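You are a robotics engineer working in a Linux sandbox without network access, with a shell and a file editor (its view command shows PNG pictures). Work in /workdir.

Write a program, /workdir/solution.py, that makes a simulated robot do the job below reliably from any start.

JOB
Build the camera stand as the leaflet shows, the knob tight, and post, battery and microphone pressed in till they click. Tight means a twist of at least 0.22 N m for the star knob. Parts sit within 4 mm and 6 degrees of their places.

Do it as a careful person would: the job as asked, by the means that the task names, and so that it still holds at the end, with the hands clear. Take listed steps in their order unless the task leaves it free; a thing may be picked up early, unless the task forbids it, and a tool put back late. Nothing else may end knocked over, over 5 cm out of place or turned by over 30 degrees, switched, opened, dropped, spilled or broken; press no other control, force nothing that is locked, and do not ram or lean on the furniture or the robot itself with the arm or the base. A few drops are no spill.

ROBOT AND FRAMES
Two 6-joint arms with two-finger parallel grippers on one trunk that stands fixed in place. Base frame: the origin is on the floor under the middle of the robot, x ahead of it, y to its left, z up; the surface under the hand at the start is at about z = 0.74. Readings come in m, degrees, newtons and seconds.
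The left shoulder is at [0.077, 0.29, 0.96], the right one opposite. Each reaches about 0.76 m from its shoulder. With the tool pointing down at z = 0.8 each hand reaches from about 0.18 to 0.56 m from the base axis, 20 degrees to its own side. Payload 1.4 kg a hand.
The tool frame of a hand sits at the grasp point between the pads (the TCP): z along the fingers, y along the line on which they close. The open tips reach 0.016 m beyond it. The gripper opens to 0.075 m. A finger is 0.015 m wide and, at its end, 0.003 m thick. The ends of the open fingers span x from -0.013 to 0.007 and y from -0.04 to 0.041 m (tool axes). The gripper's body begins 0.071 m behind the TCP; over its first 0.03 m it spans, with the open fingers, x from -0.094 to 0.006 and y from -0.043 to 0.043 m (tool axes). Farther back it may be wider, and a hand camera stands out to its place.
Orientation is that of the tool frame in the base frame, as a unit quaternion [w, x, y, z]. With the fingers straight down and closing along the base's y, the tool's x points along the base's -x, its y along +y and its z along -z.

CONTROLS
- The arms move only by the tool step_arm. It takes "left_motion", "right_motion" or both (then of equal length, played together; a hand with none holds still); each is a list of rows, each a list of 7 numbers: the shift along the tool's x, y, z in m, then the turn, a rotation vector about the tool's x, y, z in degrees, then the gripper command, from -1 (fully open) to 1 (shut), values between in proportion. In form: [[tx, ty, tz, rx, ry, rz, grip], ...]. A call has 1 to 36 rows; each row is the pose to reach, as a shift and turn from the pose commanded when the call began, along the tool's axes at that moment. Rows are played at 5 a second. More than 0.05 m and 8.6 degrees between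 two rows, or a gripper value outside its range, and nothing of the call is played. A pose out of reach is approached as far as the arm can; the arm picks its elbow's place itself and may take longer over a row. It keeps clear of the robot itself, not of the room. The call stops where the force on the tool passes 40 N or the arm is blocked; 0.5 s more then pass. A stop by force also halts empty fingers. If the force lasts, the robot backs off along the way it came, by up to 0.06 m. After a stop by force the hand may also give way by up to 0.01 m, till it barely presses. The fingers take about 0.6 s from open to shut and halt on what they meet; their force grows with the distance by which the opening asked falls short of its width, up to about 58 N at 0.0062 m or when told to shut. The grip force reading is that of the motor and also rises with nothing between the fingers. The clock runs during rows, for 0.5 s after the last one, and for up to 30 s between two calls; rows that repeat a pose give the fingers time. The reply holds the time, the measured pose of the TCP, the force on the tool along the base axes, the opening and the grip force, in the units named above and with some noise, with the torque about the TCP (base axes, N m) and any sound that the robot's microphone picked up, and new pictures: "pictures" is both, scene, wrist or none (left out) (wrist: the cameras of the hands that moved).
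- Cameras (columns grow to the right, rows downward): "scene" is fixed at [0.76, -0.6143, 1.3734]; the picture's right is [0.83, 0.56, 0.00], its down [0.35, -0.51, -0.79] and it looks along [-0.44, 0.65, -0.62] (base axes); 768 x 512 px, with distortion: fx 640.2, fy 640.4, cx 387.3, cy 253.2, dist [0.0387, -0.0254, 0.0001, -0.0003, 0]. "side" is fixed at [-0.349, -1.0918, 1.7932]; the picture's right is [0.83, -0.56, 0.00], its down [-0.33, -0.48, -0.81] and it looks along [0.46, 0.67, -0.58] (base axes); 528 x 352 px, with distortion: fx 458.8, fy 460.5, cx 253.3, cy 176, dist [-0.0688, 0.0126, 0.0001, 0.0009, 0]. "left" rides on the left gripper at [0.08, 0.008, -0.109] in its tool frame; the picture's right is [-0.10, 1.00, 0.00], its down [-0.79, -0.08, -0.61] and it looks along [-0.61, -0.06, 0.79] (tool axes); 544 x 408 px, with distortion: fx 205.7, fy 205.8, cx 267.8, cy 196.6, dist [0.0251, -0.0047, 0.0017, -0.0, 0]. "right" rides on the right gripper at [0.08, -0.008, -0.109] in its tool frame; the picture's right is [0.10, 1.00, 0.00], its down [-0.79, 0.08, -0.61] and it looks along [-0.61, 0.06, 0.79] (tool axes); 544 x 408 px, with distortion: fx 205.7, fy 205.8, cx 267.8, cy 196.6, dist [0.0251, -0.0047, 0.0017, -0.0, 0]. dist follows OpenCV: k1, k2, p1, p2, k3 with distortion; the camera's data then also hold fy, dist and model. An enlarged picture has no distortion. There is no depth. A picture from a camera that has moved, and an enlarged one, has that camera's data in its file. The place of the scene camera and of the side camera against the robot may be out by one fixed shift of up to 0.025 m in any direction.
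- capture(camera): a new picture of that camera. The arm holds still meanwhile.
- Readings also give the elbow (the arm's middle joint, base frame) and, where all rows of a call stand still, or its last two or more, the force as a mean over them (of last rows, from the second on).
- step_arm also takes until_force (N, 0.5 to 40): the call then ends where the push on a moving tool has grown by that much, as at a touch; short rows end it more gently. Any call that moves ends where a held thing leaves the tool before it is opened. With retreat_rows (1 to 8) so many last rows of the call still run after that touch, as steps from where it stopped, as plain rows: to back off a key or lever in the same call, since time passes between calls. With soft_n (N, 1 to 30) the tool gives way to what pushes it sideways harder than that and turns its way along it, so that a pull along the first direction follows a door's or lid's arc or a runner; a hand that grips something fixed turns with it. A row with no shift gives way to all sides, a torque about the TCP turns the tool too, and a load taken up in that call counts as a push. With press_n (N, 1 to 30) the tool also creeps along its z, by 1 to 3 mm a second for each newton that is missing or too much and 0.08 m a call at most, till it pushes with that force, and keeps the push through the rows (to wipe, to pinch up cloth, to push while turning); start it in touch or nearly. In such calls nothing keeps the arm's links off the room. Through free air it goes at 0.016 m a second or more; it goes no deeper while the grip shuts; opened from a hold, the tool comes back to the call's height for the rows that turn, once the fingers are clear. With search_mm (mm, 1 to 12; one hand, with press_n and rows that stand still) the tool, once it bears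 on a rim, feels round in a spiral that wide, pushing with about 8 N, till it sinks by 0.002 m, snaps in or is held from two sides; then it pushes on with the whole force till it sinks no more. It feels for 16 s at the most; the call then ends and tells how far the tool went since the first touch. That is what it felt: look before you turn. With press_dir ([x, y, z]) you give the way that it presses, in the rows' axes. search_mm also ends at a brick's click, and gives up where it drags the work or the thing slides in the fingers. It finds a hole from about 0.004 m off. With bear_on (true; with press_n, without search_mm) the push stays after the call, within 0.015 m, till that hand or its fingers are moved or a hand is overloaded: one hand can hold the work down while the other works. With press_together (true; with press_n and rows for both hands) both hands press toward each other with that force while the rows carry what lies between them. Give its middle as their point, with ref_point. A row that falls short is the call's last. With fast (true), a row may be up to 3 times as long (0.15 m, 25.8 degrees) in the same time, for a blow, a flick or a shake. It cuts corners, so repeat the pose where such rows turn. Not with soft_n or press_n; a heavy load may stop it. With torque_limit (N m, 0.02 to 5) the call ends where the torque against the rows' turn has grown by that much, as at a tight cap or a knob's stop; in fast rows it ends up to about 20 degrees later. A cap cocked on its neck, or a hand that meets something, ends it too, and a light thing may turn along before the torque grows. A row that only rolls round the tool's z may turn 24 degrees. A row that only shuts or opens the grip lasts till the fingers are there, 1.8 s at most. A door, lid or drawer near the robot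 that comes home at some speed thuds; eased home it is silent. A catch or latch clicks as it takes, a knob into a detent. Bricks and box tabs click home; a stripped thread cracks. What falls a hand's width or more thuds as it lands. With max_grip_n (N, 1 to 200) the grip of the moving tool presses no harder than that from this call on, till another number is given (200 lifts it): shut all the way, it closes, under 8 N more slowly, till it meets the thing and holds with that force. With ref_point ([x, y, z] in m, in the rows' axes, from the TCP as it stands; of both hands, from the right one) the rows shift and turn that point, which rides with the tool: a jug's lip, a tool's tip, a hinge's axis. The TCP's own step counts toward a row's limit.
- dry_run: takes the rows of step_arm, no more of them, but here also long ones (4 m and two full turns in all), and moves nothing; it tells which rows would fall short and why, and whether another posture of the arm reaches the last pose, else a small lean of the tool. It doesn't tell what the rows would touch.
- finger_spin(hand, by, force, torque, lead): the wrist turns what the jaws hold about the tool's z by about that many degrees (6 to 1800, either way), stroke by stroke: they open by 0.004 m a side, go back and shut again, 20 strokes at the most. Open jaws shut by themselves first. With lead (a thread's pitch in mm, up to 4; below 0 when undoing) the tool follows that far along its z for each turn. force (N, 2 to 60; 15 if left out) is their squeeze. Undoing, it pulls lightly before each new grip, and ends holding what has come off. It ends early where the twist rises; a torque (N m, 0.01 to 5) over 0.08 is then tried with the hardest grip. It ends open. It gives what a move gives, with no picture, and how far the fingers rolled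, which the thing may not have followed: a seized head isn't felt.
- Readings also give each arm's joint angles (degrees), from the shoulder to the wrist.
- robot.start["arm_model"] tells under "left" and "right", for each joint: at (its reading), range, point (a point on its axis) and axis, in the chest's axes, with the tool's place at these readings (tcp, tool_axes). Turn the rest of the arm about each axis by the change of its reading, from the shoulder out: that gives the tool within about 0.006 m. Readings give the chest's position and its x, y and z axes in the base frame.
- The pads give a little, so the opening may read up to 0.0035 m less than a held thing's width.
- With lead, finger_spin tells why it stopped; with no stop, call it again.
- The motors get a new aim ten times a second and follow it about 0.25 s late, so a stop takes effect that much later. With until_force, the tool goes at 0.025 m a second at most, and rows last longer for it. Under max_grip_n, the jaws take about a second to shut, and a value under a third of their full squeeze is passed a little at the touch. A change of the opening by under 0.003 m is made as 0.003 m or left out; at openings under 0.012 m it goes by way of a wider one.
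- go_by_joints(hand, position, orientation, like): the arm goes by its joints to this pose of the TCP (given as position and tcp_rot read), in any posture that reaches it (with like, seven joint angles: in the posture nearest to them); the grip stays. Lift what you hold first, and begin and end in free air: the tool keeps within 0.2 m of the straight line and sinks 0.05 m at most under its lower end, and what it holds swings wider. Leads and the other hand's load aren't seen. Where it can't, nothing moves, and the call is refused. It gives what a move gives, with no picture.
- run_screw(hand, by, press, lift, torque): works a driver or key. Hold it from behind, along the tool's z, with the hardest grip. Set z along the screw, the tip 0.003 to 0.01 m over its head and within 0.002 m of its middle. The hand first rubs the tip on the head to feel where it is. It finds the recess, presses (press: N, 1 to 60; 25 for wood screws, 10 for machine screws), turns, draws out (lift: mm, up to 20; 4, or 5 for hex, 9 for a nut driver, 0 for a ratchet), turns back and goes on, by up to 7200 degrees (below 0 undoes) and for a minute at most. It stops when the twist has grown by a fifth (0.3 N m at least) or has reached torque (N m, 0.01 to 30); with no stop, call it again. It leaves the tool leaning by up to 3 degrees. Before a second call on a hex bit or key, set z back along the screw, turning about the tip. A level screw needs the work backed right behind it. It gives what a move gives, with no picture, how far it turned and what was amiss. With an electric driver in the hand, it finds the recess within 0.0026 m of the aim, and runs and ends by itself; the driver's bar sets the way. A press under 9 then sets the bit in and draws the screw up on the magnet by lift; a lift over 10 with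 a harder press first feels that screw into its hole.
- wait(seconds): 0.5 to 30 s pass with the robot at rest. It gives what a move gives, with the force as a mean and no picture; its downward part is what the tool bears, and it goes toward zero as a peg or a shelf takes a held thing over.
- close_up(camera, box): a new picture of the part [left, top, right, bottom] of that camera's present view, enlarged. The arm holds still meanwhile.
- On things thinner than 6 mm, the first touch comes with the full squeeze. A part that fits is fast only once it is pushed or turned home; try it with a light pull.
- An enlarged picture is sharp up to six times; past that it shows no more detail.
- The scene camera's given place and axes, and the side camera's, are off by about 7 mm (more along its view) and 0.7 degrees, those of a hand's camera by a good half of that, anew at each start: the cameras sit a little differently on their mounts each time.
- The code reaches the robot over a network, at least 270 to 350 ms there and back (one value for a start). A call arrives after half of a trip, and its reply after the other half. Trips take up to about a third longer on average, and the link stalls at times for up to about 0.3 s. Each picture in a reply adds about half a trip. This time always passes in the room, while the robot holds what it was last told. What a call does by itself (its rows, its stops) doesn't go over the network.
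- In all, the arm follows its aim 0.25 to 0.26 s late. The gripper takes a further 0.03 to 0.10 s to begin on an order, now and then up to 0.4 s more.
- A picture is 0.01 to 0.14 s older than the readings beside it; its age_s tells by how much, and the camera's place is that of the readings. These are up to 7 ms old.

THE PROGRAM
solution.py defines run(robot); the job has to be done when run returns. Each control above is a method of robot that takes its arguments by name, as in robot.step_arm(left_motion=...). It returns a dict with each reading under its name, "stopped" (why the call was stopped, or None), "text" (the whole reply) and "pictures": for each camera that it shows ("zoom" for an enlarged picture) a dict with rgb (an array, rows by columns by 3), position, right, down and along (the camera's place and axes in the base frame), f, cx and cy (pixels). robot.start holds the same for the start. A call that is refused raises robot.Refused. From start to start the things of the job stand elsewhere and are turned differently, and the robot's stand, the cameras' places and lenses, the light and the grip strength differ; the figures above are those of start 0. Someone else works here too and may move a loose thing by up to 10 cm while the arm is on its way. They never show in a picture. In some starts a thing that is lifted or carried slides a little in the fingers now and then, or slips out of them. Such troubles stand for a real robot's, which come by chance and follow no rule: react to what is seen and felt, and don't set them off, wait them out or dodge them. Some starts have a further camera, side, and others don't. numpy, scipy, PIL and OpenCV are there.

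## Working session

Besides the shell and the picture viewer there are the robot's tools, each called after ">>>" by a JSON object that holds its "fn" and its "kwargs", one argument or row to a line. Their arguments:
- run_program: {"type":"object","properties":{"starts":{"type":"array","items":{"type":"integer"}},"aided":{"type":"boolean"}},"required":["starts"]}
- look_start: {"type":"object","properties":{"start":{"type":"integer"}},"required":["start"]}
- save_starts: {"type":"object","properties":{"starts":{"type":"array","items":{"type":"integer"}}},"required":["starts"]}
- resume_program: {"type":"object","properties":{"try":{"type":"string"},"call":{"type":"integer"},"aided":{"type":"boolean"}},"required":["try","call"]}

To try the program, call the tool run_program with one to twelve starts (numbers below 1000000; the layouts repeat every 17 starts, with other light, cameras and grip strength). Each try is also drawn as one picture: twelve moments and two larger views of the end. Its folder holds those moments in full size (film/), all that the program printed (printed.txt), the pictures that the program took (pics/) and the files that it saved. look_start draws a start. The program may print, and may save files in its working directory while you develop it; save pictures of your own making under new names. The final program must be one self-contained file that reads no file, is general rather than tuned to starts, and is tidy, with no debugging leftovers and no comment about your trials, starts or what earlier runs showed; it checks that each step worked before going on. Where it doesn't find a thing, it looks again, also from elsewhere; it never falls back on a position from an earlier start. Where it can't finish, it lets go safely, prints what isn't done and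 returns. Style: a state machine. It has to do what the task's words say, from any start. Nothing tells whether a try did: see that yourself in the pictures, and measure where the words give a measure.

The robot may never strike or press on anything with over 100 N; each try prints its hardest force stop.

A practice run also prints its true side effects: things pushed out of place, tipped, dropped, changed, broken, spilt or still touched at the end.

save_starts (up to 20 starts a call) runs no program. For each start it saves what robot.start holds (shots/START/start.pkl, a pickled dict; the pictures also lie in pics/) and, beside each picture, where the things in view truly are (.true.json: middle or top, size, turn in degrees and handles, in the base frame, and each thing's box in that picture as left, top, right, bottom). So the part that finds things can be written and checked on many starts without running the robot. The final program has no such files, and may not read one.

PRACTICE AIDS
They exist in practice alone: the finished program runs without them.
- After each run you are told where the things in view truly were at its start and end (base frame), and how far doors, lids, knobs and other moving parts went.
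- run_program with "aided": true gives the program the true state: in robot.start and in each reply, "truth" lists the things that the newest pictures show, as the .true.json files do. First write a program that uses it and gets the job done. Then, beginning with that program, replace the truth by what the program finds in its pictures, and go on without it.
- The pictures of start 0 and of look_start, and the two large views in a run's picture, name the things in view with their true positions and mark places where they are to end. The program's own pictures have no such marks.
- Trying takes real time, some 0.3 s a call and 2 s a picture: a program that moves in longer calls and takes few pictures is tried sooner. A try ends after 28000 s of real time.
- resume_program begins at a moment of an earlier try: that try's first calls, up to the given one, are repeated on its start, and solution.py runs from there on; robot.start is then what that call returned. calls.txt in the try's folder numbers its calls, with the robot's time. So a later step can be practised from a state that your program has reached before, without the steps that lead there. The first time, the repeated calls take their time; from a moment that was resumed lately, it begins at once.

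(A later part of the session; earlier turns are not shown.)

```bash
cd /workdir/dev/src; cat _dev.py a_math.py b_shape.py
```

```text
import os
TRACE={'file':None,'n':0,'pics':False,'t':0}
def trace(*a):
    import numpy as np
    np.set_printoptions(precision=2,suppress=True,linewidth=200)
    if TRACE['file']: print('%.0f'%TRACE['t'],*a,file=TRACE['file'],flush=True)
def trace_fit(sight,view,name,match,fit,expected,good,slack):
    if not TRACE['file']: return
    if not hasattr(view,'id'): TRACE['n']+=1;view.id=TRACE['n'];view.im=np.ascontiguousarray((255*(view.rgb/255.)**0.7).astype(np.uint8));view.k=0
    if fit is None: trace('  fit',view.id,view.camera,name,'none');return
    c=PARTS[name].shape.middle;E=sight.belief.where(view.frame)[:3,:3]
    d=E@(apply(fit.pose,c)-apply(expected,c));r=E@rotvec(fit.pose@inv(expected))
    trace('  fit',view.id,view.camera,name,'OK ' if good else 'BAD','s%.2f n%d seen%.2f sur%.1f tint%.2f c%.2f'%(fit.score,fit.count,fit.share_seen,fit.surprise,match.tint_share(fit.pose),match.shows_accent(fit.pose,*PARTS[name].accent) if PARTS[name].accent else 0),(d*1e3).round(1),(r/DEG).round(1),'' if slack is None else 'slack' if not isinstance(slack,str) else slack)
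    if TRACE['pics']:
        for p in match.samples(fit.pose,400)[1]: cv2.circle(view.im,tuple(np.round(p*16).astype(int)),12,(0,255,0) if good else (255,0,0),-1,cv2.LINE_AA,4)
        view.k+=1;cv2.putText(view.im,f'{view.id} {view.camera} {name} {fit.score:.2f}',(4,14*view.k),0,.45,(255,255,0),1,cv2.LINE_AA)
        os.makedirs('ov',exist_ok=True);cv2.imwrite(f'ov/{view.id:03d}.jpg',view.im[:,:,::-1])
MOVES=[]
def trace_move(hands,side,before,n,reply):
    q=hands.belief.joints[side];aim=hands.aims[side]
    MOVES.append((TRACE['t'],side,before,q,aim,n,hands.masses[side],hands.leans[side].copy(),TRACE.get('state')))
    extra=[l for l in reply['text'].split('\n') if not l.startswith(('left_','right_','chest','time_s','stops so far','hardest')) and 'joints allow' not in l and l.strip()]
    if TRACE.get('moves') or extra: trace('    mv',side[0],n,(hands.belief.where(side)[:3,3]*1e3).round(1),'lead',np.degrees(aim-q),'F',hands.forces[side].round(1),'w%.1f'%(hands.openings[side]*1e3),*extra)
TRUE={'plate':('stand plate',(0,0,20)),'post':('square post',(0,0,90)),'block':('post block',(0,0,17)),'spacer':('square spacer',(0,0,14)),'lamp':('ring lamp',(70,0,10)),'arm':('camera arm',(64,0,10)),'camera':('video camera',(0,0,40)),'battery':('camera battery',(0,0,10.3)),'knob':('star knob',(0,0,13)),'microphone':('microphone',(0,0,49))}
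def trace_truth(belief):
    trace('belief',*[f'{n} {(apply(belief.where(n),np.array(TRUE[n][1])*MM)*1e3).round().tolist()} {yaw_of(belief.where(n))/DEG:.0f}' if n in belief else n+' MISSING' for n in PARTS])
def dev_run(robot,pics=True,moves=False):
    import time,pickle,traceback
    TRACE.update(file=open('log.txt','w'),pics=pics,moves=moves);t=time.time()
    try: run(robot)
    except Exception: trace(traceback.format_exc());print('EXCEPTION',traceback.format_exc()[-300:])
    trace('cpu %.0f real %.0f'%(time.process_time(),time.time()-t));pickle.dump(MOVES,open('moves.pkl','wb'))
def why_ends(rm,op,load=None):
    if not TRACE['file']: return
    TRACE['why']=1;o=[f'k={rm.last_route[1]}']
    for T,a,t in rm.last_route[0]:
        rm.gaps(rm.joints(T),op,load);k=sorted(rm.why,key=rm.why.get)[:2];o.append(f'{(T[:3,3]*1e3).round()} '+' '.join(f'{x} {rm.why[x]*1e3:.0f}' for x in k))
    TRACE['why']=0;return ' '.join(o)
from itertools import product

import cv2
import numpy as np
from scipy.sparse.csgraph import dijkstra
from scipy.spatial import ConvexHull
from scipy.spatial.transform import Rotation

MM = 1e-3
DEG = np.pi / 180
X, Y, Z = np.eye(3)
TABLE = 0.74


# ---------------------------------------------------------------- geometry

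def rot(v):
    return cv2.Rodrigues(np.asarray(v, float).reshape(3))[0]


def rotvec(R):
    return Rotation.from_matrix(R[:3, :3]).as_rotvec()


def rx(a):
    c, s = np.cos(a), np.sin(a)
    return np.array([[1, 0, 0], [0, c, -s], [0, s, c]])


def ry(a):
    c, s = np.cos(a), np.sin(a)
    return np.array([[c, 0, s], [0, 1, 0], [-s, 0, c]])


def rz(a):
    c, s = np.cos(a), np.sin(a)
    return np.array([[c, -s, 0], [s, c, 0], [0, 0, 1]])


def pose(R=None, p=(0, 0, 0)):
    T = np.eye(4)
    if R is not None:
        T[:3, :3] = R
    T[:3, 3] = p
    return T


def shift(x=0.0, y=0.0, z=0.0):
    return pose(None, (x, y, z))


def inv(T):
    return pose(T[:3, :3].T, -T[:3, :3].T @ T[:3, 3])


def apply(T, points):
    return np.asarray(points, float) @ T[:3, :3].T + T[:3, 3]


def twist(d):
    """The pose for a six-vector: a shift and a rotation vector."""
    return pose(rot(d[3:]), d[:3])


def untwist(T):
    return np.r_[T[:3, 3], rotvec(T)]


def adjoint(T):
    """Carries a small twist from the frame T into the frame that T is given in."""
    R, (x, y, z) = T[:3, :3], T[:3, 3]
    A = np.zeros((6, 6))
    A[:3, :3] = A[3:, 3:] = R
    A[:3, 3:] = np.array([[0, -z, y], [z, 0, -x], [-y, x, 0]]) @ R
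    return A


def unit(v):
    v = np.asarray(v, float)
    return v / np.maximum(np.linalg.norm(v, axis=-1, keepdims=True), 1e-12)


def norm(v):
    return float(np.linalg.norm(v))


def wrap(a, period=2 * np.pi):
    return (a + period / 2) % period - period / 2


def angle_of(T):
    return np.arccos(np.clip((np.trace(T[:3, :3]) - 1) / 2, -1, 1))


def blend(A, B, share):
    """The pose that lies this share of the way from A to B."""
    return A @ twist(share * untwist(inv(A) @ B))


def yaw_of(T):
    return np.arctan2(T[1, 0] - T[0, 1], T[0, 0] + T[1, 1])


def lean_of(T):
    return np.arccos(np.clip(T[2, 2], -1, 1))


def spread(*sigmas):
    """A covariance from six standard deviations, in mm and degrees."""
    return np.diag(np.square(np.array(sigmas, float) * [MM, MM, MM, DEG, DEG, DEG]))


# -------------------------------------------------------------- kinematics

SIDE = {"left": -1, "right": 1}
JOINT_LOW = np.radians([-148, -88, 2, -88, 2, -118])
JOINT_HIGH = np.radians([173, 118, 175, 88, 178, 118])
UPPER_ARM, FOREARM, FOREARM_BEND = 0.264, np.hypot(0.06, 0.245), np.arctan2(0.06, 0.245)


def shoulder(side):
    return np.array([0.06, -0.3 * SIDE[side], 0.96])


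def chain(side, q):
    """The tool's pose at these joint angles, with a point on each joint's axis and the axes."""
    s = SIDE[side]
    p1, R = shoulder(side), rz(s * q[0])
    across = R[:, 1]
    p2, R = p1 + R @ [0.02, 0, 0], R @ ry(q[1])
    p3, R = p2 + R @ [0, 0, UPPER_ARM], R @ ry(q[2])
    p4, R = p3 + R @ [-0.06, 0, 0.245], R @ ry(q[3])
    wrist, a5, R = p4 + R @ [0, 0, 0.074], s * R[:, 0], R @ rx(s * q[4])
    a6, R = R[:, 1], R @ ry(q[5])
    tool = pose(R @ np.array([[1, 0, 0], [0, 0, s], [0, -s, 0]]), wrist + R @ [0.044, 0.1663 * s, 0])
    return tool, np.array([p1, p2, p3, p4, wrist, wrist]), np.array([s * Z, across, across, across, a5, a6])


def tool_pose(side, q):
    return chain(side, q)[0]


def jacobian(side, q):
    T, points, axes = chain(side, q)
    return np.vstack([np.cross(axes, T[:3, 3] - points).T, axes.T])


def joints_for(side, T):
    """The elbow-up joint angles for a tool pose, or a stack of them; NaN beyond the arm's length."""
    s = SIDE[side]
    x, z = T[..., :3, 0], T[..., :3, 2]
    wrist = T[..., :3, 3] - 0.044 * x - 0.1663 * z - shoulder(side)
    heading = np.arctan2(wrist[..., 1], wrist[..., 0])
    cos, sin = np.cos(heading), np.sin(heading)
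    pitch = wrap(np.arctan2(cos * z[..., 0] + sin * z[..., 1], z[..., 2]) - 2.6) + 2.6
    q5 = np.arccos(np.clip(s * (cos * z[..., 1] - sin * z[..., 0]), -1, 1))
    out = np.hypot(wrist[..., 0], wrist[..., 1]) - 0.02 - 0.074 * np.sin(pitch)
    up = wrist[..., 2] - 0.074 * np.cos(pitch)
    c = (out * out + up * up - UPPER_ARM ** 2 - FOREARM ** 2) / (2 * UPPER_ARM * FOREARM)
    elbow = np.arccos(np.where(np.abs(c) <= 1, c, np.nan))
    q2 = np.arctan2(out, up) - np.arctan2(FOREARM * np.sin(elbow), UPPER_ARM + FOREARM * c)
    q3 = elbow + FOREARM_BEND
    ahead, across = cos * x[..., 0] + sin * x[..., 1], cos * x[..., 1] - sin * x[..., 0]
    level, upward = ahead * np.cos(pitch) - x[..., 2] * np.sin(pitch), ahead * np.sin(pitch) + x[..., 2] * np.cos(pitch)
    q6 = np.arctan2(s * np.sin(q5) * across - np.cos(q5) * upward, level)
    return np.stack([s * heading, q2, q3, pitch - q2 - q3, q5, q6], -1)


def joint_room(q):
    """How far a posture is from the nearest joint limit or from a stretched elbow; below 0 if out of reach."""
    room = np.minimum(np.minimum(q - JOINT_LOW, JOINT_HIGH - q).min(-1), (q[..., 2] - FOREARM_BEND - 12 * DEG) / 2)
    return np.nan_to_num(room, nan=-1.0)


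def downward(position, heading=0.0, tilt=0.0):
    """A tool pose whose fingers point down and lean by tilt toward heading; the camera is behind."""
    return pose(rz(heading) @ ry(-tilt) @ np.diag([-1.0, 1, -1]), position)


# ------------------------------------------------------------------ shapes

class Shape:
    """A rigid thing, built in mm: points along its edges, and convex solids that hide what is behind them."""

    def __init__(self, step=2.0):
        self.step, self.rows, self.solids, self.hulls, self.volumes = step, [], [], [], []

    def edge(self, a, b, n1, n2, bevel=0.0, count=None):
        """A straight edge between faces with the normals n1 and n2."""
        a, b = np.array(a, float), np.array(b, float)
        count = count or max(1, int(round(norm(b - a) / self.step)))
        for t in (np.arange(count) + 0.5) / count:
            self.rows.append(np.r_[a + t * (b - a), unit(b - a), unit(n1), unit(n2), bevel, 0, 0])

    def solid(self, points):
        points = np.array(points, float)
        hull = ConvexHull(points)
        self.solids.append(np.unique(np.round(hull.equations, 5), axis=0) * [1, 1, 1, MM])
        self.volumes.append(hull.volume)
        self.hulls.append(points * MM)

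    def block(self, xs, ys, zs):
        self.solid([(x, y, z) for x in xs for y in ys for z in zs])

    def outline(self, corners, z0, z1, bevel, ends=(0, 1), uprights=True):
        """The edges of a prism; corners run anticlockwise round matter, clockwise round a hole."""
        corners = np.array([(x, y, 0.0) for x, y in corners])
        along = unit(np.roll(corners, -1, 0) - corners)
        out = np.cross(along, Z)
        for k, a in enumerate(corners):
            b = corners[(k + 1) % len(corners)]
            gap = along[k] * min(1.0, norm(b - a) / 8)
            for end in ends:
                z = (z0, z1)[end] * Z
                self.edge(a + gap + z, b - gap + z, out[k], (-Z, Z)[end], bevel)
            if uprights and z1 - z0 > 3:
                convex = np.cross(along[k - 1], along[k])[2] > 0
                self.edge(a + (z0 + 1) * Z, a + (z1 - 1) * Z, out[k - 1], out[k], bevel * convex)

    def box(self, x, y, width, depth, z0, z1, bevel=1.0, ends=(0, 1)):
        self.outline(rectangle(x, y, width, depth), z0, z1, bevel, ends)
        self.block((x - width / 2, x + width / 2), (y - depth / 2, y + depth / 2), (z0, z1))

    def frame(self, x, y, outer, inner, z0, z1, bevel=1.0, ends=(0, 1)):
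        """A box with a rectangular hole from top to bottom."""
        self.outline(rectangle(x, y, *outer), z0, z1, bevel, ends)
        self.outline(rectangle(x, y, *inner)[::-1], z0, z1, bevel / 2, ends)
        for s in (-0.5, 0.5):
            self.block((x + s * inner[0], x + s * outer[0]), (y - outer[1] / 2, y + outer[1] / 2), (z0, z1))
            self.block((x - outer[0] / 2, x + outer[0] / 2), (y + s * inner[1], y + s * outer[1]), (z0, z1))

    def circle(self, x, y, radius, z, n1, n2):
        """A round edge; the faces' normals are given as (outward, upward)."""
        count = 4 * max(3, int(round(radius * 1.5 / self.step)))
        for a in np.arange(count) * 2 * np.pi / count:
            out, along = rz(a)[:, 0], rz(a)[:, 1]
            p = np.array([x, y, z]) + radius * out
            self.edge(p - along, p + along, n1[0] * out + n1[1] * Z, n2[0] * out + n2[1] * Z, count=1)

    def turned(self, x, y, profile, rims):
        """A convex turned body, from (radius, height) pairs going up; rims lists those with a sharp edge."""
        normals = [(0, -1)]
        for (r0, z0), (r1, z1) in zip(profile, profile[1:]):
            normals.append((z1 - z0, r0 - r1))
            count = max(1, int(round((z1 - z0) / self.step)))
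            for t in (np.arange(count) + 0.5) / count:
                for limb in (-1, 1):
                    self.rows.append(np.r_[x, y, z0 + t * (z1 - z0), Z, X, X, r0 + t * (r1 - r0), limb,
                                           (r1 - r0) / (z1 - z0)])
        normals.append((0, 1))
        for k in rims:
            self.circle(x, y, *profile[k], normals[k], normals[k + 1])
        self.solid([(x + r * np.cos(a), y + r * np.sin(a), z) for a in np.arange(10) * np.pi / 5 for r, z in profile])

    def rod(self, x, y, radius, z0, z1, rims=(0, 1)):
        self.turned(x, y, [(radius, z0), (radius, z1)], rims)

    def done(self):
        rows = np.array(self.rows).reshape(-1, 15)
        self.point, self.along, self.n1, self.n2 = rows[:, :3] * MM, rows[:, 3:6], rows[:, 6:9], rows[:, 9:12]
        self.bevel, self.limb, self.flare = rows[:, 12] * MM, rows[:, 13], rows[:, 14]
        self.ridge = unit(self.n1 + self.n2)
        inset = self.bevel / np.maximum((self.ridge * self.n1).sum(1), 0.3)
        self.core = self.point - self.ridge * (inset * (self.limb == 0))[:, None]
        self.corners = np.vstack(self.hulls)
        self.middle = (self.corners.min(0) + self.corners.max(0)) / 2
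        self.radius = np.linalg.norm(self.corners - self.middle, axis=1).max()
        self.centre = np.average([h.mean(0) for h in self.hulls], axis=0, weights=self.volumes)
        self.inner = np.vstack([h.mean(0) + np.array([[0.5], [0.7]])[np.arange(len(h)) % 2] * (h - h.mean(0))
                                for h in self.hulls])
        self.planes = np.vstack(self.solids)
        self.starts = np.cumsum([0] + [len(s) for s in self.solids[:-1]])
        return self

    def hides(self, eye, points, margin=-0.15 * MM):
        """Which of the points (in the shape's frame) it hides from the eye."""
        hidden = np.zeros(len(points), bool)
        ray = eye - points
        t = np.clip(((self.middle - points) * ray).sum(1) / (ray * ray).sum(1), 0, 1)
        near = np.linalg.norm(points + t[:, None] * ray - self.middle, axis=1) < self.radius + 2 * abs(margin)
        if near.any():
            outside = self.planes[:, :3] @ points[near].T + self.planes[:, 3:] - margin
            rate = self.planes[:, :3] @ ray[near].T
            crossing = -outside / np.where(np.abs(rate) < 1e-12, 1e-12, rate)
            enter = np.maximum.reduceat(np.where(rate <= -1e-12, crossing, 0), self.starts)
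            leave = np.minimum.reduceat(np.where(rate > -1e-12, crossing, 1), self.starts)
            hidden[near] = (np.maximum(enter, 0) < np.minimum(leave, 1)).any(0)
        return hidden

    def distance(self, points):
        """A lower bound of each point's distance from the shape; below zero inside."""
        outside = self.planes[:, :3] @ points.T + self.planes[:, 3:]
        return np.maximum.reduceat(outside, self.starts).min(0)

    def contour(self, eye):
        """The edge points as seen from the eye, their directions, which are outlines, and which are in sight.

        Along an outline the shape is always on the same hand.
        """
        view = unit(eye - self.core)
        front1, front2 = (view * self.n1).sum(1) > 0, (view * self.n2).sum(1) > 0
        side = unit(np.cross(self.along, view))
        slant = (view * self.along).sum(1)
        is_limb = self.limb != 0
        is_outline = (front1 != front2) | is_limb
        out = np.where(is_outline[:, None], side * np.sign((side * self.ridge).sum(1))[:, None], self.ridge)
        toward = self.flare * slant / np.sqrt(np.maximum(1 - slant ** 2, 1e-6))
        round_out = (side * (self.limb * np.sqrt(np.maximum(1 - toward ** 2, 0)))[:, None]
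                     + np.cross(side, self.along) * toward[:, None])
        out[is_limb] = round_out[is_limb]
        points = self.core + self.bevel[:, None] * out
        seen = (front1 | front2 | is_limb) & (np.abs(slant) < 0.97) & (np.abs(toward) < 0.9)
        seen[seen] = ~self.hides(eye, np.where(is_limb[:, None], points, self.point)[seen])
        along = self.along + self.flare[:, None] * out
        return points, along * np.where((side * out).sum(1) < 0, -1, 1)[:, None], is_outline, seen


def rectangle(x, y, width, depth):
    return [(x + a * width / 2, y + b * depth / 2) for a, b in ((1, -1), (1, 1), (-1, 1), (-1, -1))]
```

```bash
cd /workdir/dev/src; cat c_parts.py e_belief.py
```

```text
# --------------------------------------------------- the parts, measured in mm

def plate_shape():
    s = Shape(3)
    s.box(0, 0, 200, 140, 0, 12, 3.0)
    grid = rectangle(23, -12, 85.3, 85.3)
    for k in range(4):
        s.edge((*grid[k], 12.2), (*grid[k - 1], 12.2), Z, Z)
    s.step = 1.5
    s.frame(-75, 0, (38, 38), (24.8, 24.8), 12, 40, 0.5)
    s.rod(78, 50, 11, 12, 31.5)
    s.circle(78, 50, 3.2, 31.5, (-1, 0), (0, 1))
    return s.done()


def block_shape():
    s = Shape(3)
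    s.frame(0, 32.5, (52, 65), (28, 28), 0, 34, ends=(1,))
    s.box(0, -32.5, 52, 65, 0, 28, ends=(1,))
    s.outline(rectangle(0, 0, 52, 130), 0, 1, 1.0, ends=(0,))
    s.outline(rectangle(0, -32.5, 8.8, 8.8)[::-1], 27, 28, 0.3, ends=(1,))
    return s.done()


def post_shape():
    s = Shape()
    s.box(0, 0, 24, 24, 0, 100)
    s.box(0, 0, 16, 16, 100, 166)
    s.step = 1
    s.turned(0, 0, [(3.8, 166), (3.8, 177.5), (2, 180)], (0, 2))
    return s.done()


def spacer_shape():
    s = Shape(1.5)
    s.frame(0, 0, (28, 28), (16.7, 16.7), 0, 28)
    return s.done()


def hub_and_bar(end):
    s = Shape(1.5)
    s.frame(0, 0, (30, 30), (16.7, 16.7), 0, 20)
    s.step = 2
    for y in (-1, 1):
        for z, normal in ((0, -Z), (11.6, Z)):
            s.edge((16, 8 * y, z), (end - 1, 8 * y, z), y * Y, normal, 1.0)
    s.block((15, end), (-8, 8), (0, 11.6))
    return s


def lamp_shape():
    s = hub_and_bar(65)
    for radius, out in ((45, 1), (27, -1)):
        s.circle(110, 0, radius - 0.4 * out, 11, (out, 0), (0, 1))
        s.circle(110, 0, radius - 0.4 * out, 0.4, (out, 0), (0, -1))
    for k in range(12):
        s.solid([(110 + r * np.cos(a), r * np.sin(a), z)
                 for a in (k * np.pi / 6, (k + 1) * np.pi / 6) for r in (28.2, 44.6) for z in (0, 11)])
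    return s.done()


def arm_shape():
    s = hub_and_bar(77)
    s.frame(110.5, 0, (66, 56), (58.2, 48.1), 0, 18)
    s.outline(rectangle(110.5, 0, 48, 39.5)[::-1], 2, 3, 0.3, ends=(1,))
    for g in (-0.5, 0.5):
        s.block((110.5 + 48 * g, 110.5 + 58.2 * g), (-24, 24), (0, 3))
        s.block((81.5, 139.5), (39.5 * g, 48 * g), (0, 3))
    return s.done()


def knob_shape():
    s = Shape(1.5)
    s.rod(0, 0, 11.5, 0, 14.5, rims=(0,))
    star = [(20, 17.9, 16, 17.9)[k % 4] * rz(k * np.pi / 12)[:2, 0] for k in range(24)]
    s.outline(star, 14.5, 26, 0, uprights=False)
    for k in range(6):
        R = rz(k * np.pi / 3)
        s.edge(R @ [20, 0, 15.5], R @ [20, 0, 25], R @ rz(0.7) @ X, R @ rz(-0.7) @ X)
        lobe = [(0, 0)] + [star[(4 * k + j) % 24] for j in (-2, 0, 2)]
        s.solid([(x, y, z) for x, y in lobe for z in (14.5, 26)])
    return s.done()


def camera_shape():
    s = Shape()
    s.rod(0, 0, 17.7, 0, 22, rims=(0,))
    s.box(0, 0, 56, 46, 22, 73, 1.5)
    s.frame(0, 0, (50, 40), (43, 33), 73, 80, 0.6)
    return s.done()


def battery_shape():
    s = Shape(1.5)
    s.box(0, 0, 42, 32, 0, 20, 1.3)
    return s.done()


def microphone_shape():
    s = Shape(1.5)
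    s.turned(0, 0, [(1.2, 0), (3, 1.5), (3, 18)], (0,))
    s.turned(0, 0, [(7.9, 18), (7.9, 62.5), (6, 66)], (0,))
    s.turned(0, 0, [(7.5, 66), (12.7, 71.5), (12.7, 84), (11, 93), (5, 98)], (0, 4))
    return s.done()


class Part:
    """A thing of the kit. Lengths are given in mm and kept in m.

    tint: red over green and blue over green, then the least and most brightness, as logarithms against the table.
    ups: which of its directions point up when it rests on the table; the first is how it is laid out.
    turns, flips: its shape looks the same after 1/turns of a turn about z, and (flips) upside down.
    grips: (place, line of closing, width, drawback); a drawback of 3 or more serves only to fetch the part.
    host, seat: what it is mounted on, and where. It meets its close fit `tight` above the seat, and is free
    of the host `clear` above it. mark: (middle, half width, half height) of a face with print or a display.
    accent: some points of another colour, and its tint.
    """

    def __init__(self, shape, tint, mass=0.0, ups=(Z,), turns=1, flips=False, grips=(), host=None, seat=(0, 0, 0),
                 tight=0.0, clear=0.0, clicks=False, mark=None, accent=None):
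        self.shape, self.tint, self.mass, self.host, self.clicks = shape, tint, mass, host, clicks
        self.stands_out = np.hypot(*tint[:2]) > 0.2 or tint[3] < -0.3
        self.seat, self.tight, self.clear = shift(*np.array(seat) * MM), tight * MM, clear * MM
        self.mark = None if mark is None else np.array(mark, float) * MM
        self.accent = accent and (np.array(accent[0]) * MM, accent[1])
        self.turns = [pose(rz(2 * np.pi * k / turns)) for k in range(turns)]
        self.flip = shift(*shape.middle) @ pose(rx(np.pi)) @ shift(*-shape.middle)
        self.likenesses = self.turns + [self.flip @ S for S in self.turns] * flips
        self.goals = [S for S in self.likenesses if mark is None or norm(apply(S, self.mark[0]) - self.mark[0]) < MM]
        self.grips = [(np.array(at) * MM, np.array(line, float), width * MM, cost) for at, line, width, cost in grips]
        self.rests = [self.resting(up) for up in ups]
        self.skin = self.surface_points()

    def resting(self, up):
        """Its pose on a table at height 0 with this direction up, and its centre of mass over the origin."""
        R = Rotation.align_vectors([Z, X], [unit(up), np.cross(Y + 0.01 * Z, up)], [1, 1e-6])[0].as_matrix()
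        T = pose(R, -R @ self.shape.centre)
        return shift(z=-apply(T, self.shape.corners)[:, 2].min()) @ T

    def surface_points(self):
        """Points on its edges and through its body, some 7 mm apart."""
        low, high = self.shape.corners.min(0), self.shape.corners.max(0)
        grid = np.stack(np.meshgrid(*[np.arange(a + 3 * MM, b, 9 * MM) for a, b in zip(low, high)]), -1).reshape(-1, 3)
        points = np.vstack([self.shape.corners, self.shape.point, grid[self.shape.distance(grid) < 0]])
        return points[np.unique(np.floor(points / (7 * MM)), axis=0, return_index=True)[1]]


BAR_GRIPS = [((0, 0, 11), Y, 30, 0), ((0, 0, 15), Y, 30, 0.2), ((29, 0, 6), Y, 16, 0.4), ((50, 0, 6), Y, 16, 1.0), ((0, 0, 17), X, 30, 1.0)]
RING_GRIPS = [(110 * X + 36 * rz(a)[:, 0] + 6 * Z, rz(a)[:, 0], 18, 3) for a in np.arange(-6, 7) * np.pi / 8]
TRAY_GRIPS = [((110, 0, 10), Y, 56, 3), ((110, 0, 15), X, 66, 4)]
PARTS = {
    "plate": Part(plate_shape(), (-0.04, 0.06, -3.0, -0.45)),
    "block": Part(block_shape(), (0.19, -0.27, -1.4, 0.3)),
    "post": Part(post_shape(), (-0.02, 0.03, -1.2, 0.4), 0.12, (X, Z), turns=4, host="plate", seat=(-75, 0, 12),
                 tight=28, clear=28, clicks=True,
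                 grips=[((0, 0, 125), Y, 16, 0), ((0, 0, 150), Y, 16, 0.3), ((0, 0, 80), Y, 24, 0.2)]),
    "lamp": Part(lamp_shape(), (-0.01, 0.02, -0.4, 1.0), 0.06, (Z, (-0.06, 0, -1)), host="post", seat=(0, 0, 100), tight=66, clear=80,
                 grips=BAR_GRIPS + RING_GRIPS),
    "spacer": Part(spacer_shape(), (0.17, -0.85, -1.8, 0.3), 0.02, (Z, X), turns=4, flips=True, host="post",
                   seat=(0, 0, 120), tight=46, clear=60, grips=[((0, 0, 14), Y, 28, 0), ((0, 0, 19), Y, 28, 0.15)]),
    "arm": Part(arm_shape(), (-0.25, 0.35, -2.5, -0.3), 0.05,
                (Z, (-0.02, 0, -1), (0.14, 1, 0), (0.14, -1, 0)), host="post", seat=(0, 0, 148), tight=18, clear=32,
                grips=BAR_GRIPS + TRAY_GRIPS),
    "knob": Part(knob_shape(), (0.82, -0.04, -2.0, 0.0), 0.02, (Z, -Z, (0, 1, 0.43)), turns=6, host="post", seat=(0, 0, 168),
                 tight=12, clear=12, grips=[((0, 0, 20), Y, 38.5, 0)]),
    "camera": Part(camera_shape(), (-0.03, 0.07, -2.2, 0.1), 0.12, (Z, X, Y, -Z), turns=2, host="arm", seat=(110.5, 0, -19),
                   tight=15, clear=37, grips=[((0, 0, 55), Y, 46, 0), ((0, 0, 55), X, 56, 0.1)],
                   mark=((0, -23, 47.5), (23, 0, 0), (0, 0, 21))),
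    "battery": Part(battery_shape(), (-0.38, -0.16, -1.9, 0.0), 0.05, (Z, X, Y), turns=2, flips=True, host="camera",
                    seat=(0, 0, 73), tight=7, clear=7, clicks=True,
                    grips=[((0, 0, z), *across, (z - 13) / 15) for z in (13, 15.5, 18) for across in ((Y, 32), (X, 42))],
                    mark=((0, 0, 20), (17, 0, 0), (0, 12, 0))),
    "microphone": Part(microphone_shape(), (-0.02, 0.04, -3.0, -0.45), 0.03, ((1, 0, 0.075),), turns=24, host="plate",
                       seat=(78, 50, 13.5), tight=18, clear=18, clicks=True,
                       accent=([(0, 0, 4), (0, 0, 8), (0, 0, 12), (0, 0, 15)], (0.16, -0.48, -1.3, 0.6)),
                       grips=[((0, 0, 40), Y, 16, 0), ((0, 0, 53), Y, 16, 0.1), ((0, 0, 78), Y, 25, 0.6)]),
}
TABLE_TINT = (0.0, 0.0, -0.75, 1.5)
STEPS = ["post", "lamp", "spacer", "arm", "knob", "camera", "battery", "microphone"]
POST_IN_BLOCK = shift(0, 32.5 * MM, 8 * MM)


# ------------------------------------------------------- the robot's own shape

FULL_OPENING = 0.075
FINGER = [(15, -5, 7, 2.5, 2.7), (0, -17.3, 7, 3, 5.5), (-12, -25, 7, 3, 7.6), (-48, -51, 7.2, 4, 22.5),
          (-69, -94, 7.2, 6, 27)]    # z, back and front x, thickness at the back and at the front


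def add_finger(s, sign, gap):
    def at(x, y, z):
        return x, sign * (y + gap), z
    s.edge(at(7, 0.3, 13.6), at(7, 1.9, 13.6), X, Z - 0.9 * X, count=8)
    s.edge(at(6.7, 3, 14), at(6.8, 7.6, -12.1), X, sign * Y - X, count=25)
    s.edge(at(6.8, 7.6, -12.1), at(7.2, 23.3, -50.5), X, sign * Y - X, count=30)
    back = [at(-6.7, 0, 12), at(-17.3, 0, 0), at(-30, 0, -20), at(-44, 0, -40)]
    for a, b in zip(back, back[1:]):
        s.edge(a, b, -sign * Y, -X, count=12)
    for pair in zip(FINGER, FINGER[1:]):
        s.solid([at(x, y, z) for z, x0, x1, y0, y1 in pair for x, y in ((x1, 0), (x1, y1), (x0, 0), (x0, y0))])
    return s


def hand_shape():
    s = Shape()
    s.block((-94, 10), (-48, 48), (-101, -66))
    s.rod(-44, 0, 34, -215, -101)
    s.block((-96, -70), (-20, 20), (-128, -101))
    return s.done()


def rod_shape(radius, length):
    s = Shape()
    s.rod(0, 0, radius, -radius / 2, length + radius / 2)
    return s.done()


def finger_balls():
    """Balls (x, y, z, radius) that fill a shut finger on the +y side."""
    levels, balls = np.array(FINGER[::-1]), []
    for z in (14.5, 10, 5, 0, -6, -13, -21, -30, -40, -51, -62):
        x0, x1, y0, y1 = (np.interp(z, levels[:, 0], levels[:, k]) for k in range(1, 5))
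        for t in np.linspace(0, 1, int((x1 - x0) / (5 + y1 / 3)) + 2):
            radius = (y0 + t * (y1 - y0)) / 2
            balls.append((x0 + radius + t * (x1 - x0 - 2 * radius), radius, z, radius))
    return np.array(balls) * MM


OPEN_FINGERS = add_finger(add_finger(Shape(), -1, 37.5), 1, 37.5).done()
FINGERS = {sign: add_finger(Shape(), sign, 0).done() for sign in (-1, 1)}
HAND, LINK, WRIST, STALK = hand_shape(), rod_shape(38, 260), rod_shape(48, 74), rod_shape(16, 105)
FINGER_BALLS = finger_balls()
HAND_BALLS = np.array([(x, y, -85, 16) for x in (-80, -55, -30, -8) for y in (-32, 0, 32)]
                      + [(x, y, -76, 6) for x in (-89, -45, 1) for y in (-40, -20, 0, 20, 40)]
                      + [(-44, 0, z, 32) for z in (-112, -140, -168, -195)] + [(-82, 0, -112, 20)]
                      + [(x, 0, -113, 10) for x in (5, 25, 45, 62)] + [(87, y, -117, 20) for y in (-7, 7)]) * MM


# ------------------------------------------------------------------ belief

SETTLED = (0.03, 0.03, 0.03, 0.02, 0.02, 0.02)
BACKLASH = 0.13 * DEG
WANDER = np.radians([0.08, 0.1, 0.15, 0.2, 0.15, 0.15])


def gravity_torques(side, q):
    T, points, axes = chain(side, q)
    links = [(1, 1.3, (points[1] + points[2]) / 2), (2, 1.0, (points[2] + points[3]) / 2),
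             (3, 0.45, (points[3] + points[4]) / 2), (4, 0.4, points[4]), (5, 0.7, points[4] + 0.08 * T[:3, 2])]
    torques = np.zeros(6)
    for last, mass, middle in links:
        lever = middle - points[:last + 1]
        torques[:last + 1] += 9.81 * mass * (lever[:, 0] * axes[:last + 1, 1] - lever[:, 1] * axes[:last + 1, 0])
    return torques


def about(T, point, covariance):
    """A covariance given in the base's axes about a point, as one of the twist of the frame T."""
    A = adjoint(inv(T) @ shift(*point))
    return A @ covariance @ A.T


class Belief:
    """Where cameras, hands and parts truly are: a Kalman filter over a tree of frames.

    A hand's frame follows from its joint readings and their errors (offset, sag and a wandering rest).
    Every other frame has a pose in its parent, which is None for the room.
    """

    def __init__(self):
        self.covariance = np.zeros((0, 0))
        self.slot, self.value, self.parent = {}, {}, {}
        self.joints, self.play, self.lost = {}, {}, set()

    def __contains__(self, name):
        return name in self.value and name not in self.lost and self.root(name) not in self.lost

    def put(self, name, parent, value, covariance):
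        if name not in self.slot:
            self.slot[name] = slice(len(self.covariance), len(self.covariance) + len(covariance))
            self.covariance = np.pad(self.covariance, (0, len(covariance)))
        at = self.slot[name]
        self.covariance[at], self.covariance[:, at] = 0, 0
        self.covariance[at, at] = covariance
        self.value[name], self.parent[name] = value, parent
        self.lost.discard(name)

    def add_arm(self, side, q):
        self.put(side + " base", None, shift(*shoulder(side)), spread(8, 4, 3, 0.5, 0.6, 0.3))
        errors = np.radians([0] * 6 + [0, 0.06, -0.04, 0.3, 0.3, 0] + [0] * 6)
        sigmas = np.r_[np.radians([0.8, 0.9, 1.1, 2.6, 1.6, 2.6, 0, 0.06, 0.15, 0.4, 0.7, 0.5]), WANDER]
        self.put(side, side + " base", errors, np.diag(sigmas ** 2))
        self.joints[side], self.play[side] = q, 0.0

    def forget(self, name):
        """Marks a part as lost; its last pose stays as a hint."""
        self.attach(name, None)
        self.lost.add(name)

    def loosen(self, name, covariance):
        self.covariance[self.slot[name], self.slot[name]] += covariance

    def note_joints(self, side, q):
        """New readings; the wandering error fades and grows anew with the way travelled."""
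        change = q - self.joints[side]
        self.play[side] = np.clip(self.play[side] - change[0], -BACKLASH, BACKLASH)
        self.joints[side] = q
        kept = np.exp(-norm(change) / 0.6)
        at = slice(self.slot[side].stop - 6, self.slot[side].stop)
        self.value[side][12:] *= kept
        self.covariance[at] *= kept
        self.covariance[:, at] *= kept
        self.covariance[at, at] += np.diag((1 - kept ** 2) * WANDER ** 2 + (0.01 * DEG) ** 2)

    def joint_error(self, side, q):
        offset, sag, wander = self.value[side].reshape(3, 6)
        return offset + sag * gravity_torques(side, q) + wander + np.eye(6)[0] * self.play[side]

    def mounting(self, side):
        return self.value[side + " base"] @ shift(*-shoulder(side))

    def where(self, name):
        if name is None:
            return np.eye(4)
        if name in SIDE:
            q = self.joints[name]
            return self.mounting(name) @ tool_pose(name, q + self.joint_error(name, q))
        return self.where(self.parent[name]) @ self.value[name]

    def slope(self, name):
        """The frame's own twist per unit of each state."""
        J = np.zeros((6, len(self.covariance)))
        if name in SIDE:
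            q = self.joints[name] + self.joint_error(name, self.joints[name])
            T = tool_pose(name, q)
            turning = adjoint(pose(T[:3, :3].T)) @ jacobian(name, q)
            J[:, self.slot[name]] = np.hstack([turning, turning * gravity_torques(name, q), turning])
            J[:, self.slot[name + " base"]] = adjoint(inv(T) @ shift(*shoulder(name)))
        elif name is not None:
            J = adjoint(inv(self.value[name])) @ self.slope(self.parent[name])
            J[:, self.slot[name]] += np.eye(6)
        return J

    def between(self, a, b):
        """The pose of b in a, and its slope."""
        T = inv(self.where(a)) @ self.where(b)
        return T, self.slope(b) - adjoint(inv(T)) @ self.slope(a)

    def doubt(self, a, b):
        """The pose of b in a, and its covariance."""
        T, J = self.between(a, b)
        return T, J @ self.covariance @ J.T

    def observe(self, a, b, measured, covariance, extra=np.zeros(6)):
        """Takes in a measurement of b in a: the pose `measured`, moved on by the twist `extra`."""
        before, step = dict(self.value), np.zeros(len(self.covariance))
        for _ in range(3):
            T, J = self.between(a, b)
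            gain = np.linalg.solve(J @ self.covariance @ J.T + covariance, J @ self.covariance).T
            step = gain @ (untwist(inv(T) @ measured) + extra + J @ step)
            for name, value in before.items():
                change = step[self.slot[name]]
                self.value[name] = value + change if name in SIDE else value @ twist(change)
        keep = np.eye(len(step)) - gain @ J
        self.covariance = keep @ self.covariance @ keep.T + gain @ covariance @ gain.T

    def transform(self, name, rows):
        F = np.eye(len(self.covariance))
        F[self.slot[name]] = rows
        self.covariance = F @ self.covariance @ F.T

    def attach(self, name, parent):
        """Hands a frame over to another parent, leaving it where it is."""
        self.value[name], J = self.between(parent, name)
        self.parent[name] = parent
        self.transform(name, J)

    def relabel(self, name, symmetry):
        """Takes an equivalent pose of a symmetric part as its pose."""
        self.value[name] = self.value[name] @ symmetry
        self.transform(name, adjoint(inv(symmetry)) @ np.eye(len(self.covariance))[self.slot[name]])

    def root(self, name):
        """The hand that carries this part, or the lowest part of the pile that it belongs to."""
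        while name not in SIDE and self.parent[name] is not None:
            name = self.parent[name]
        return name
```

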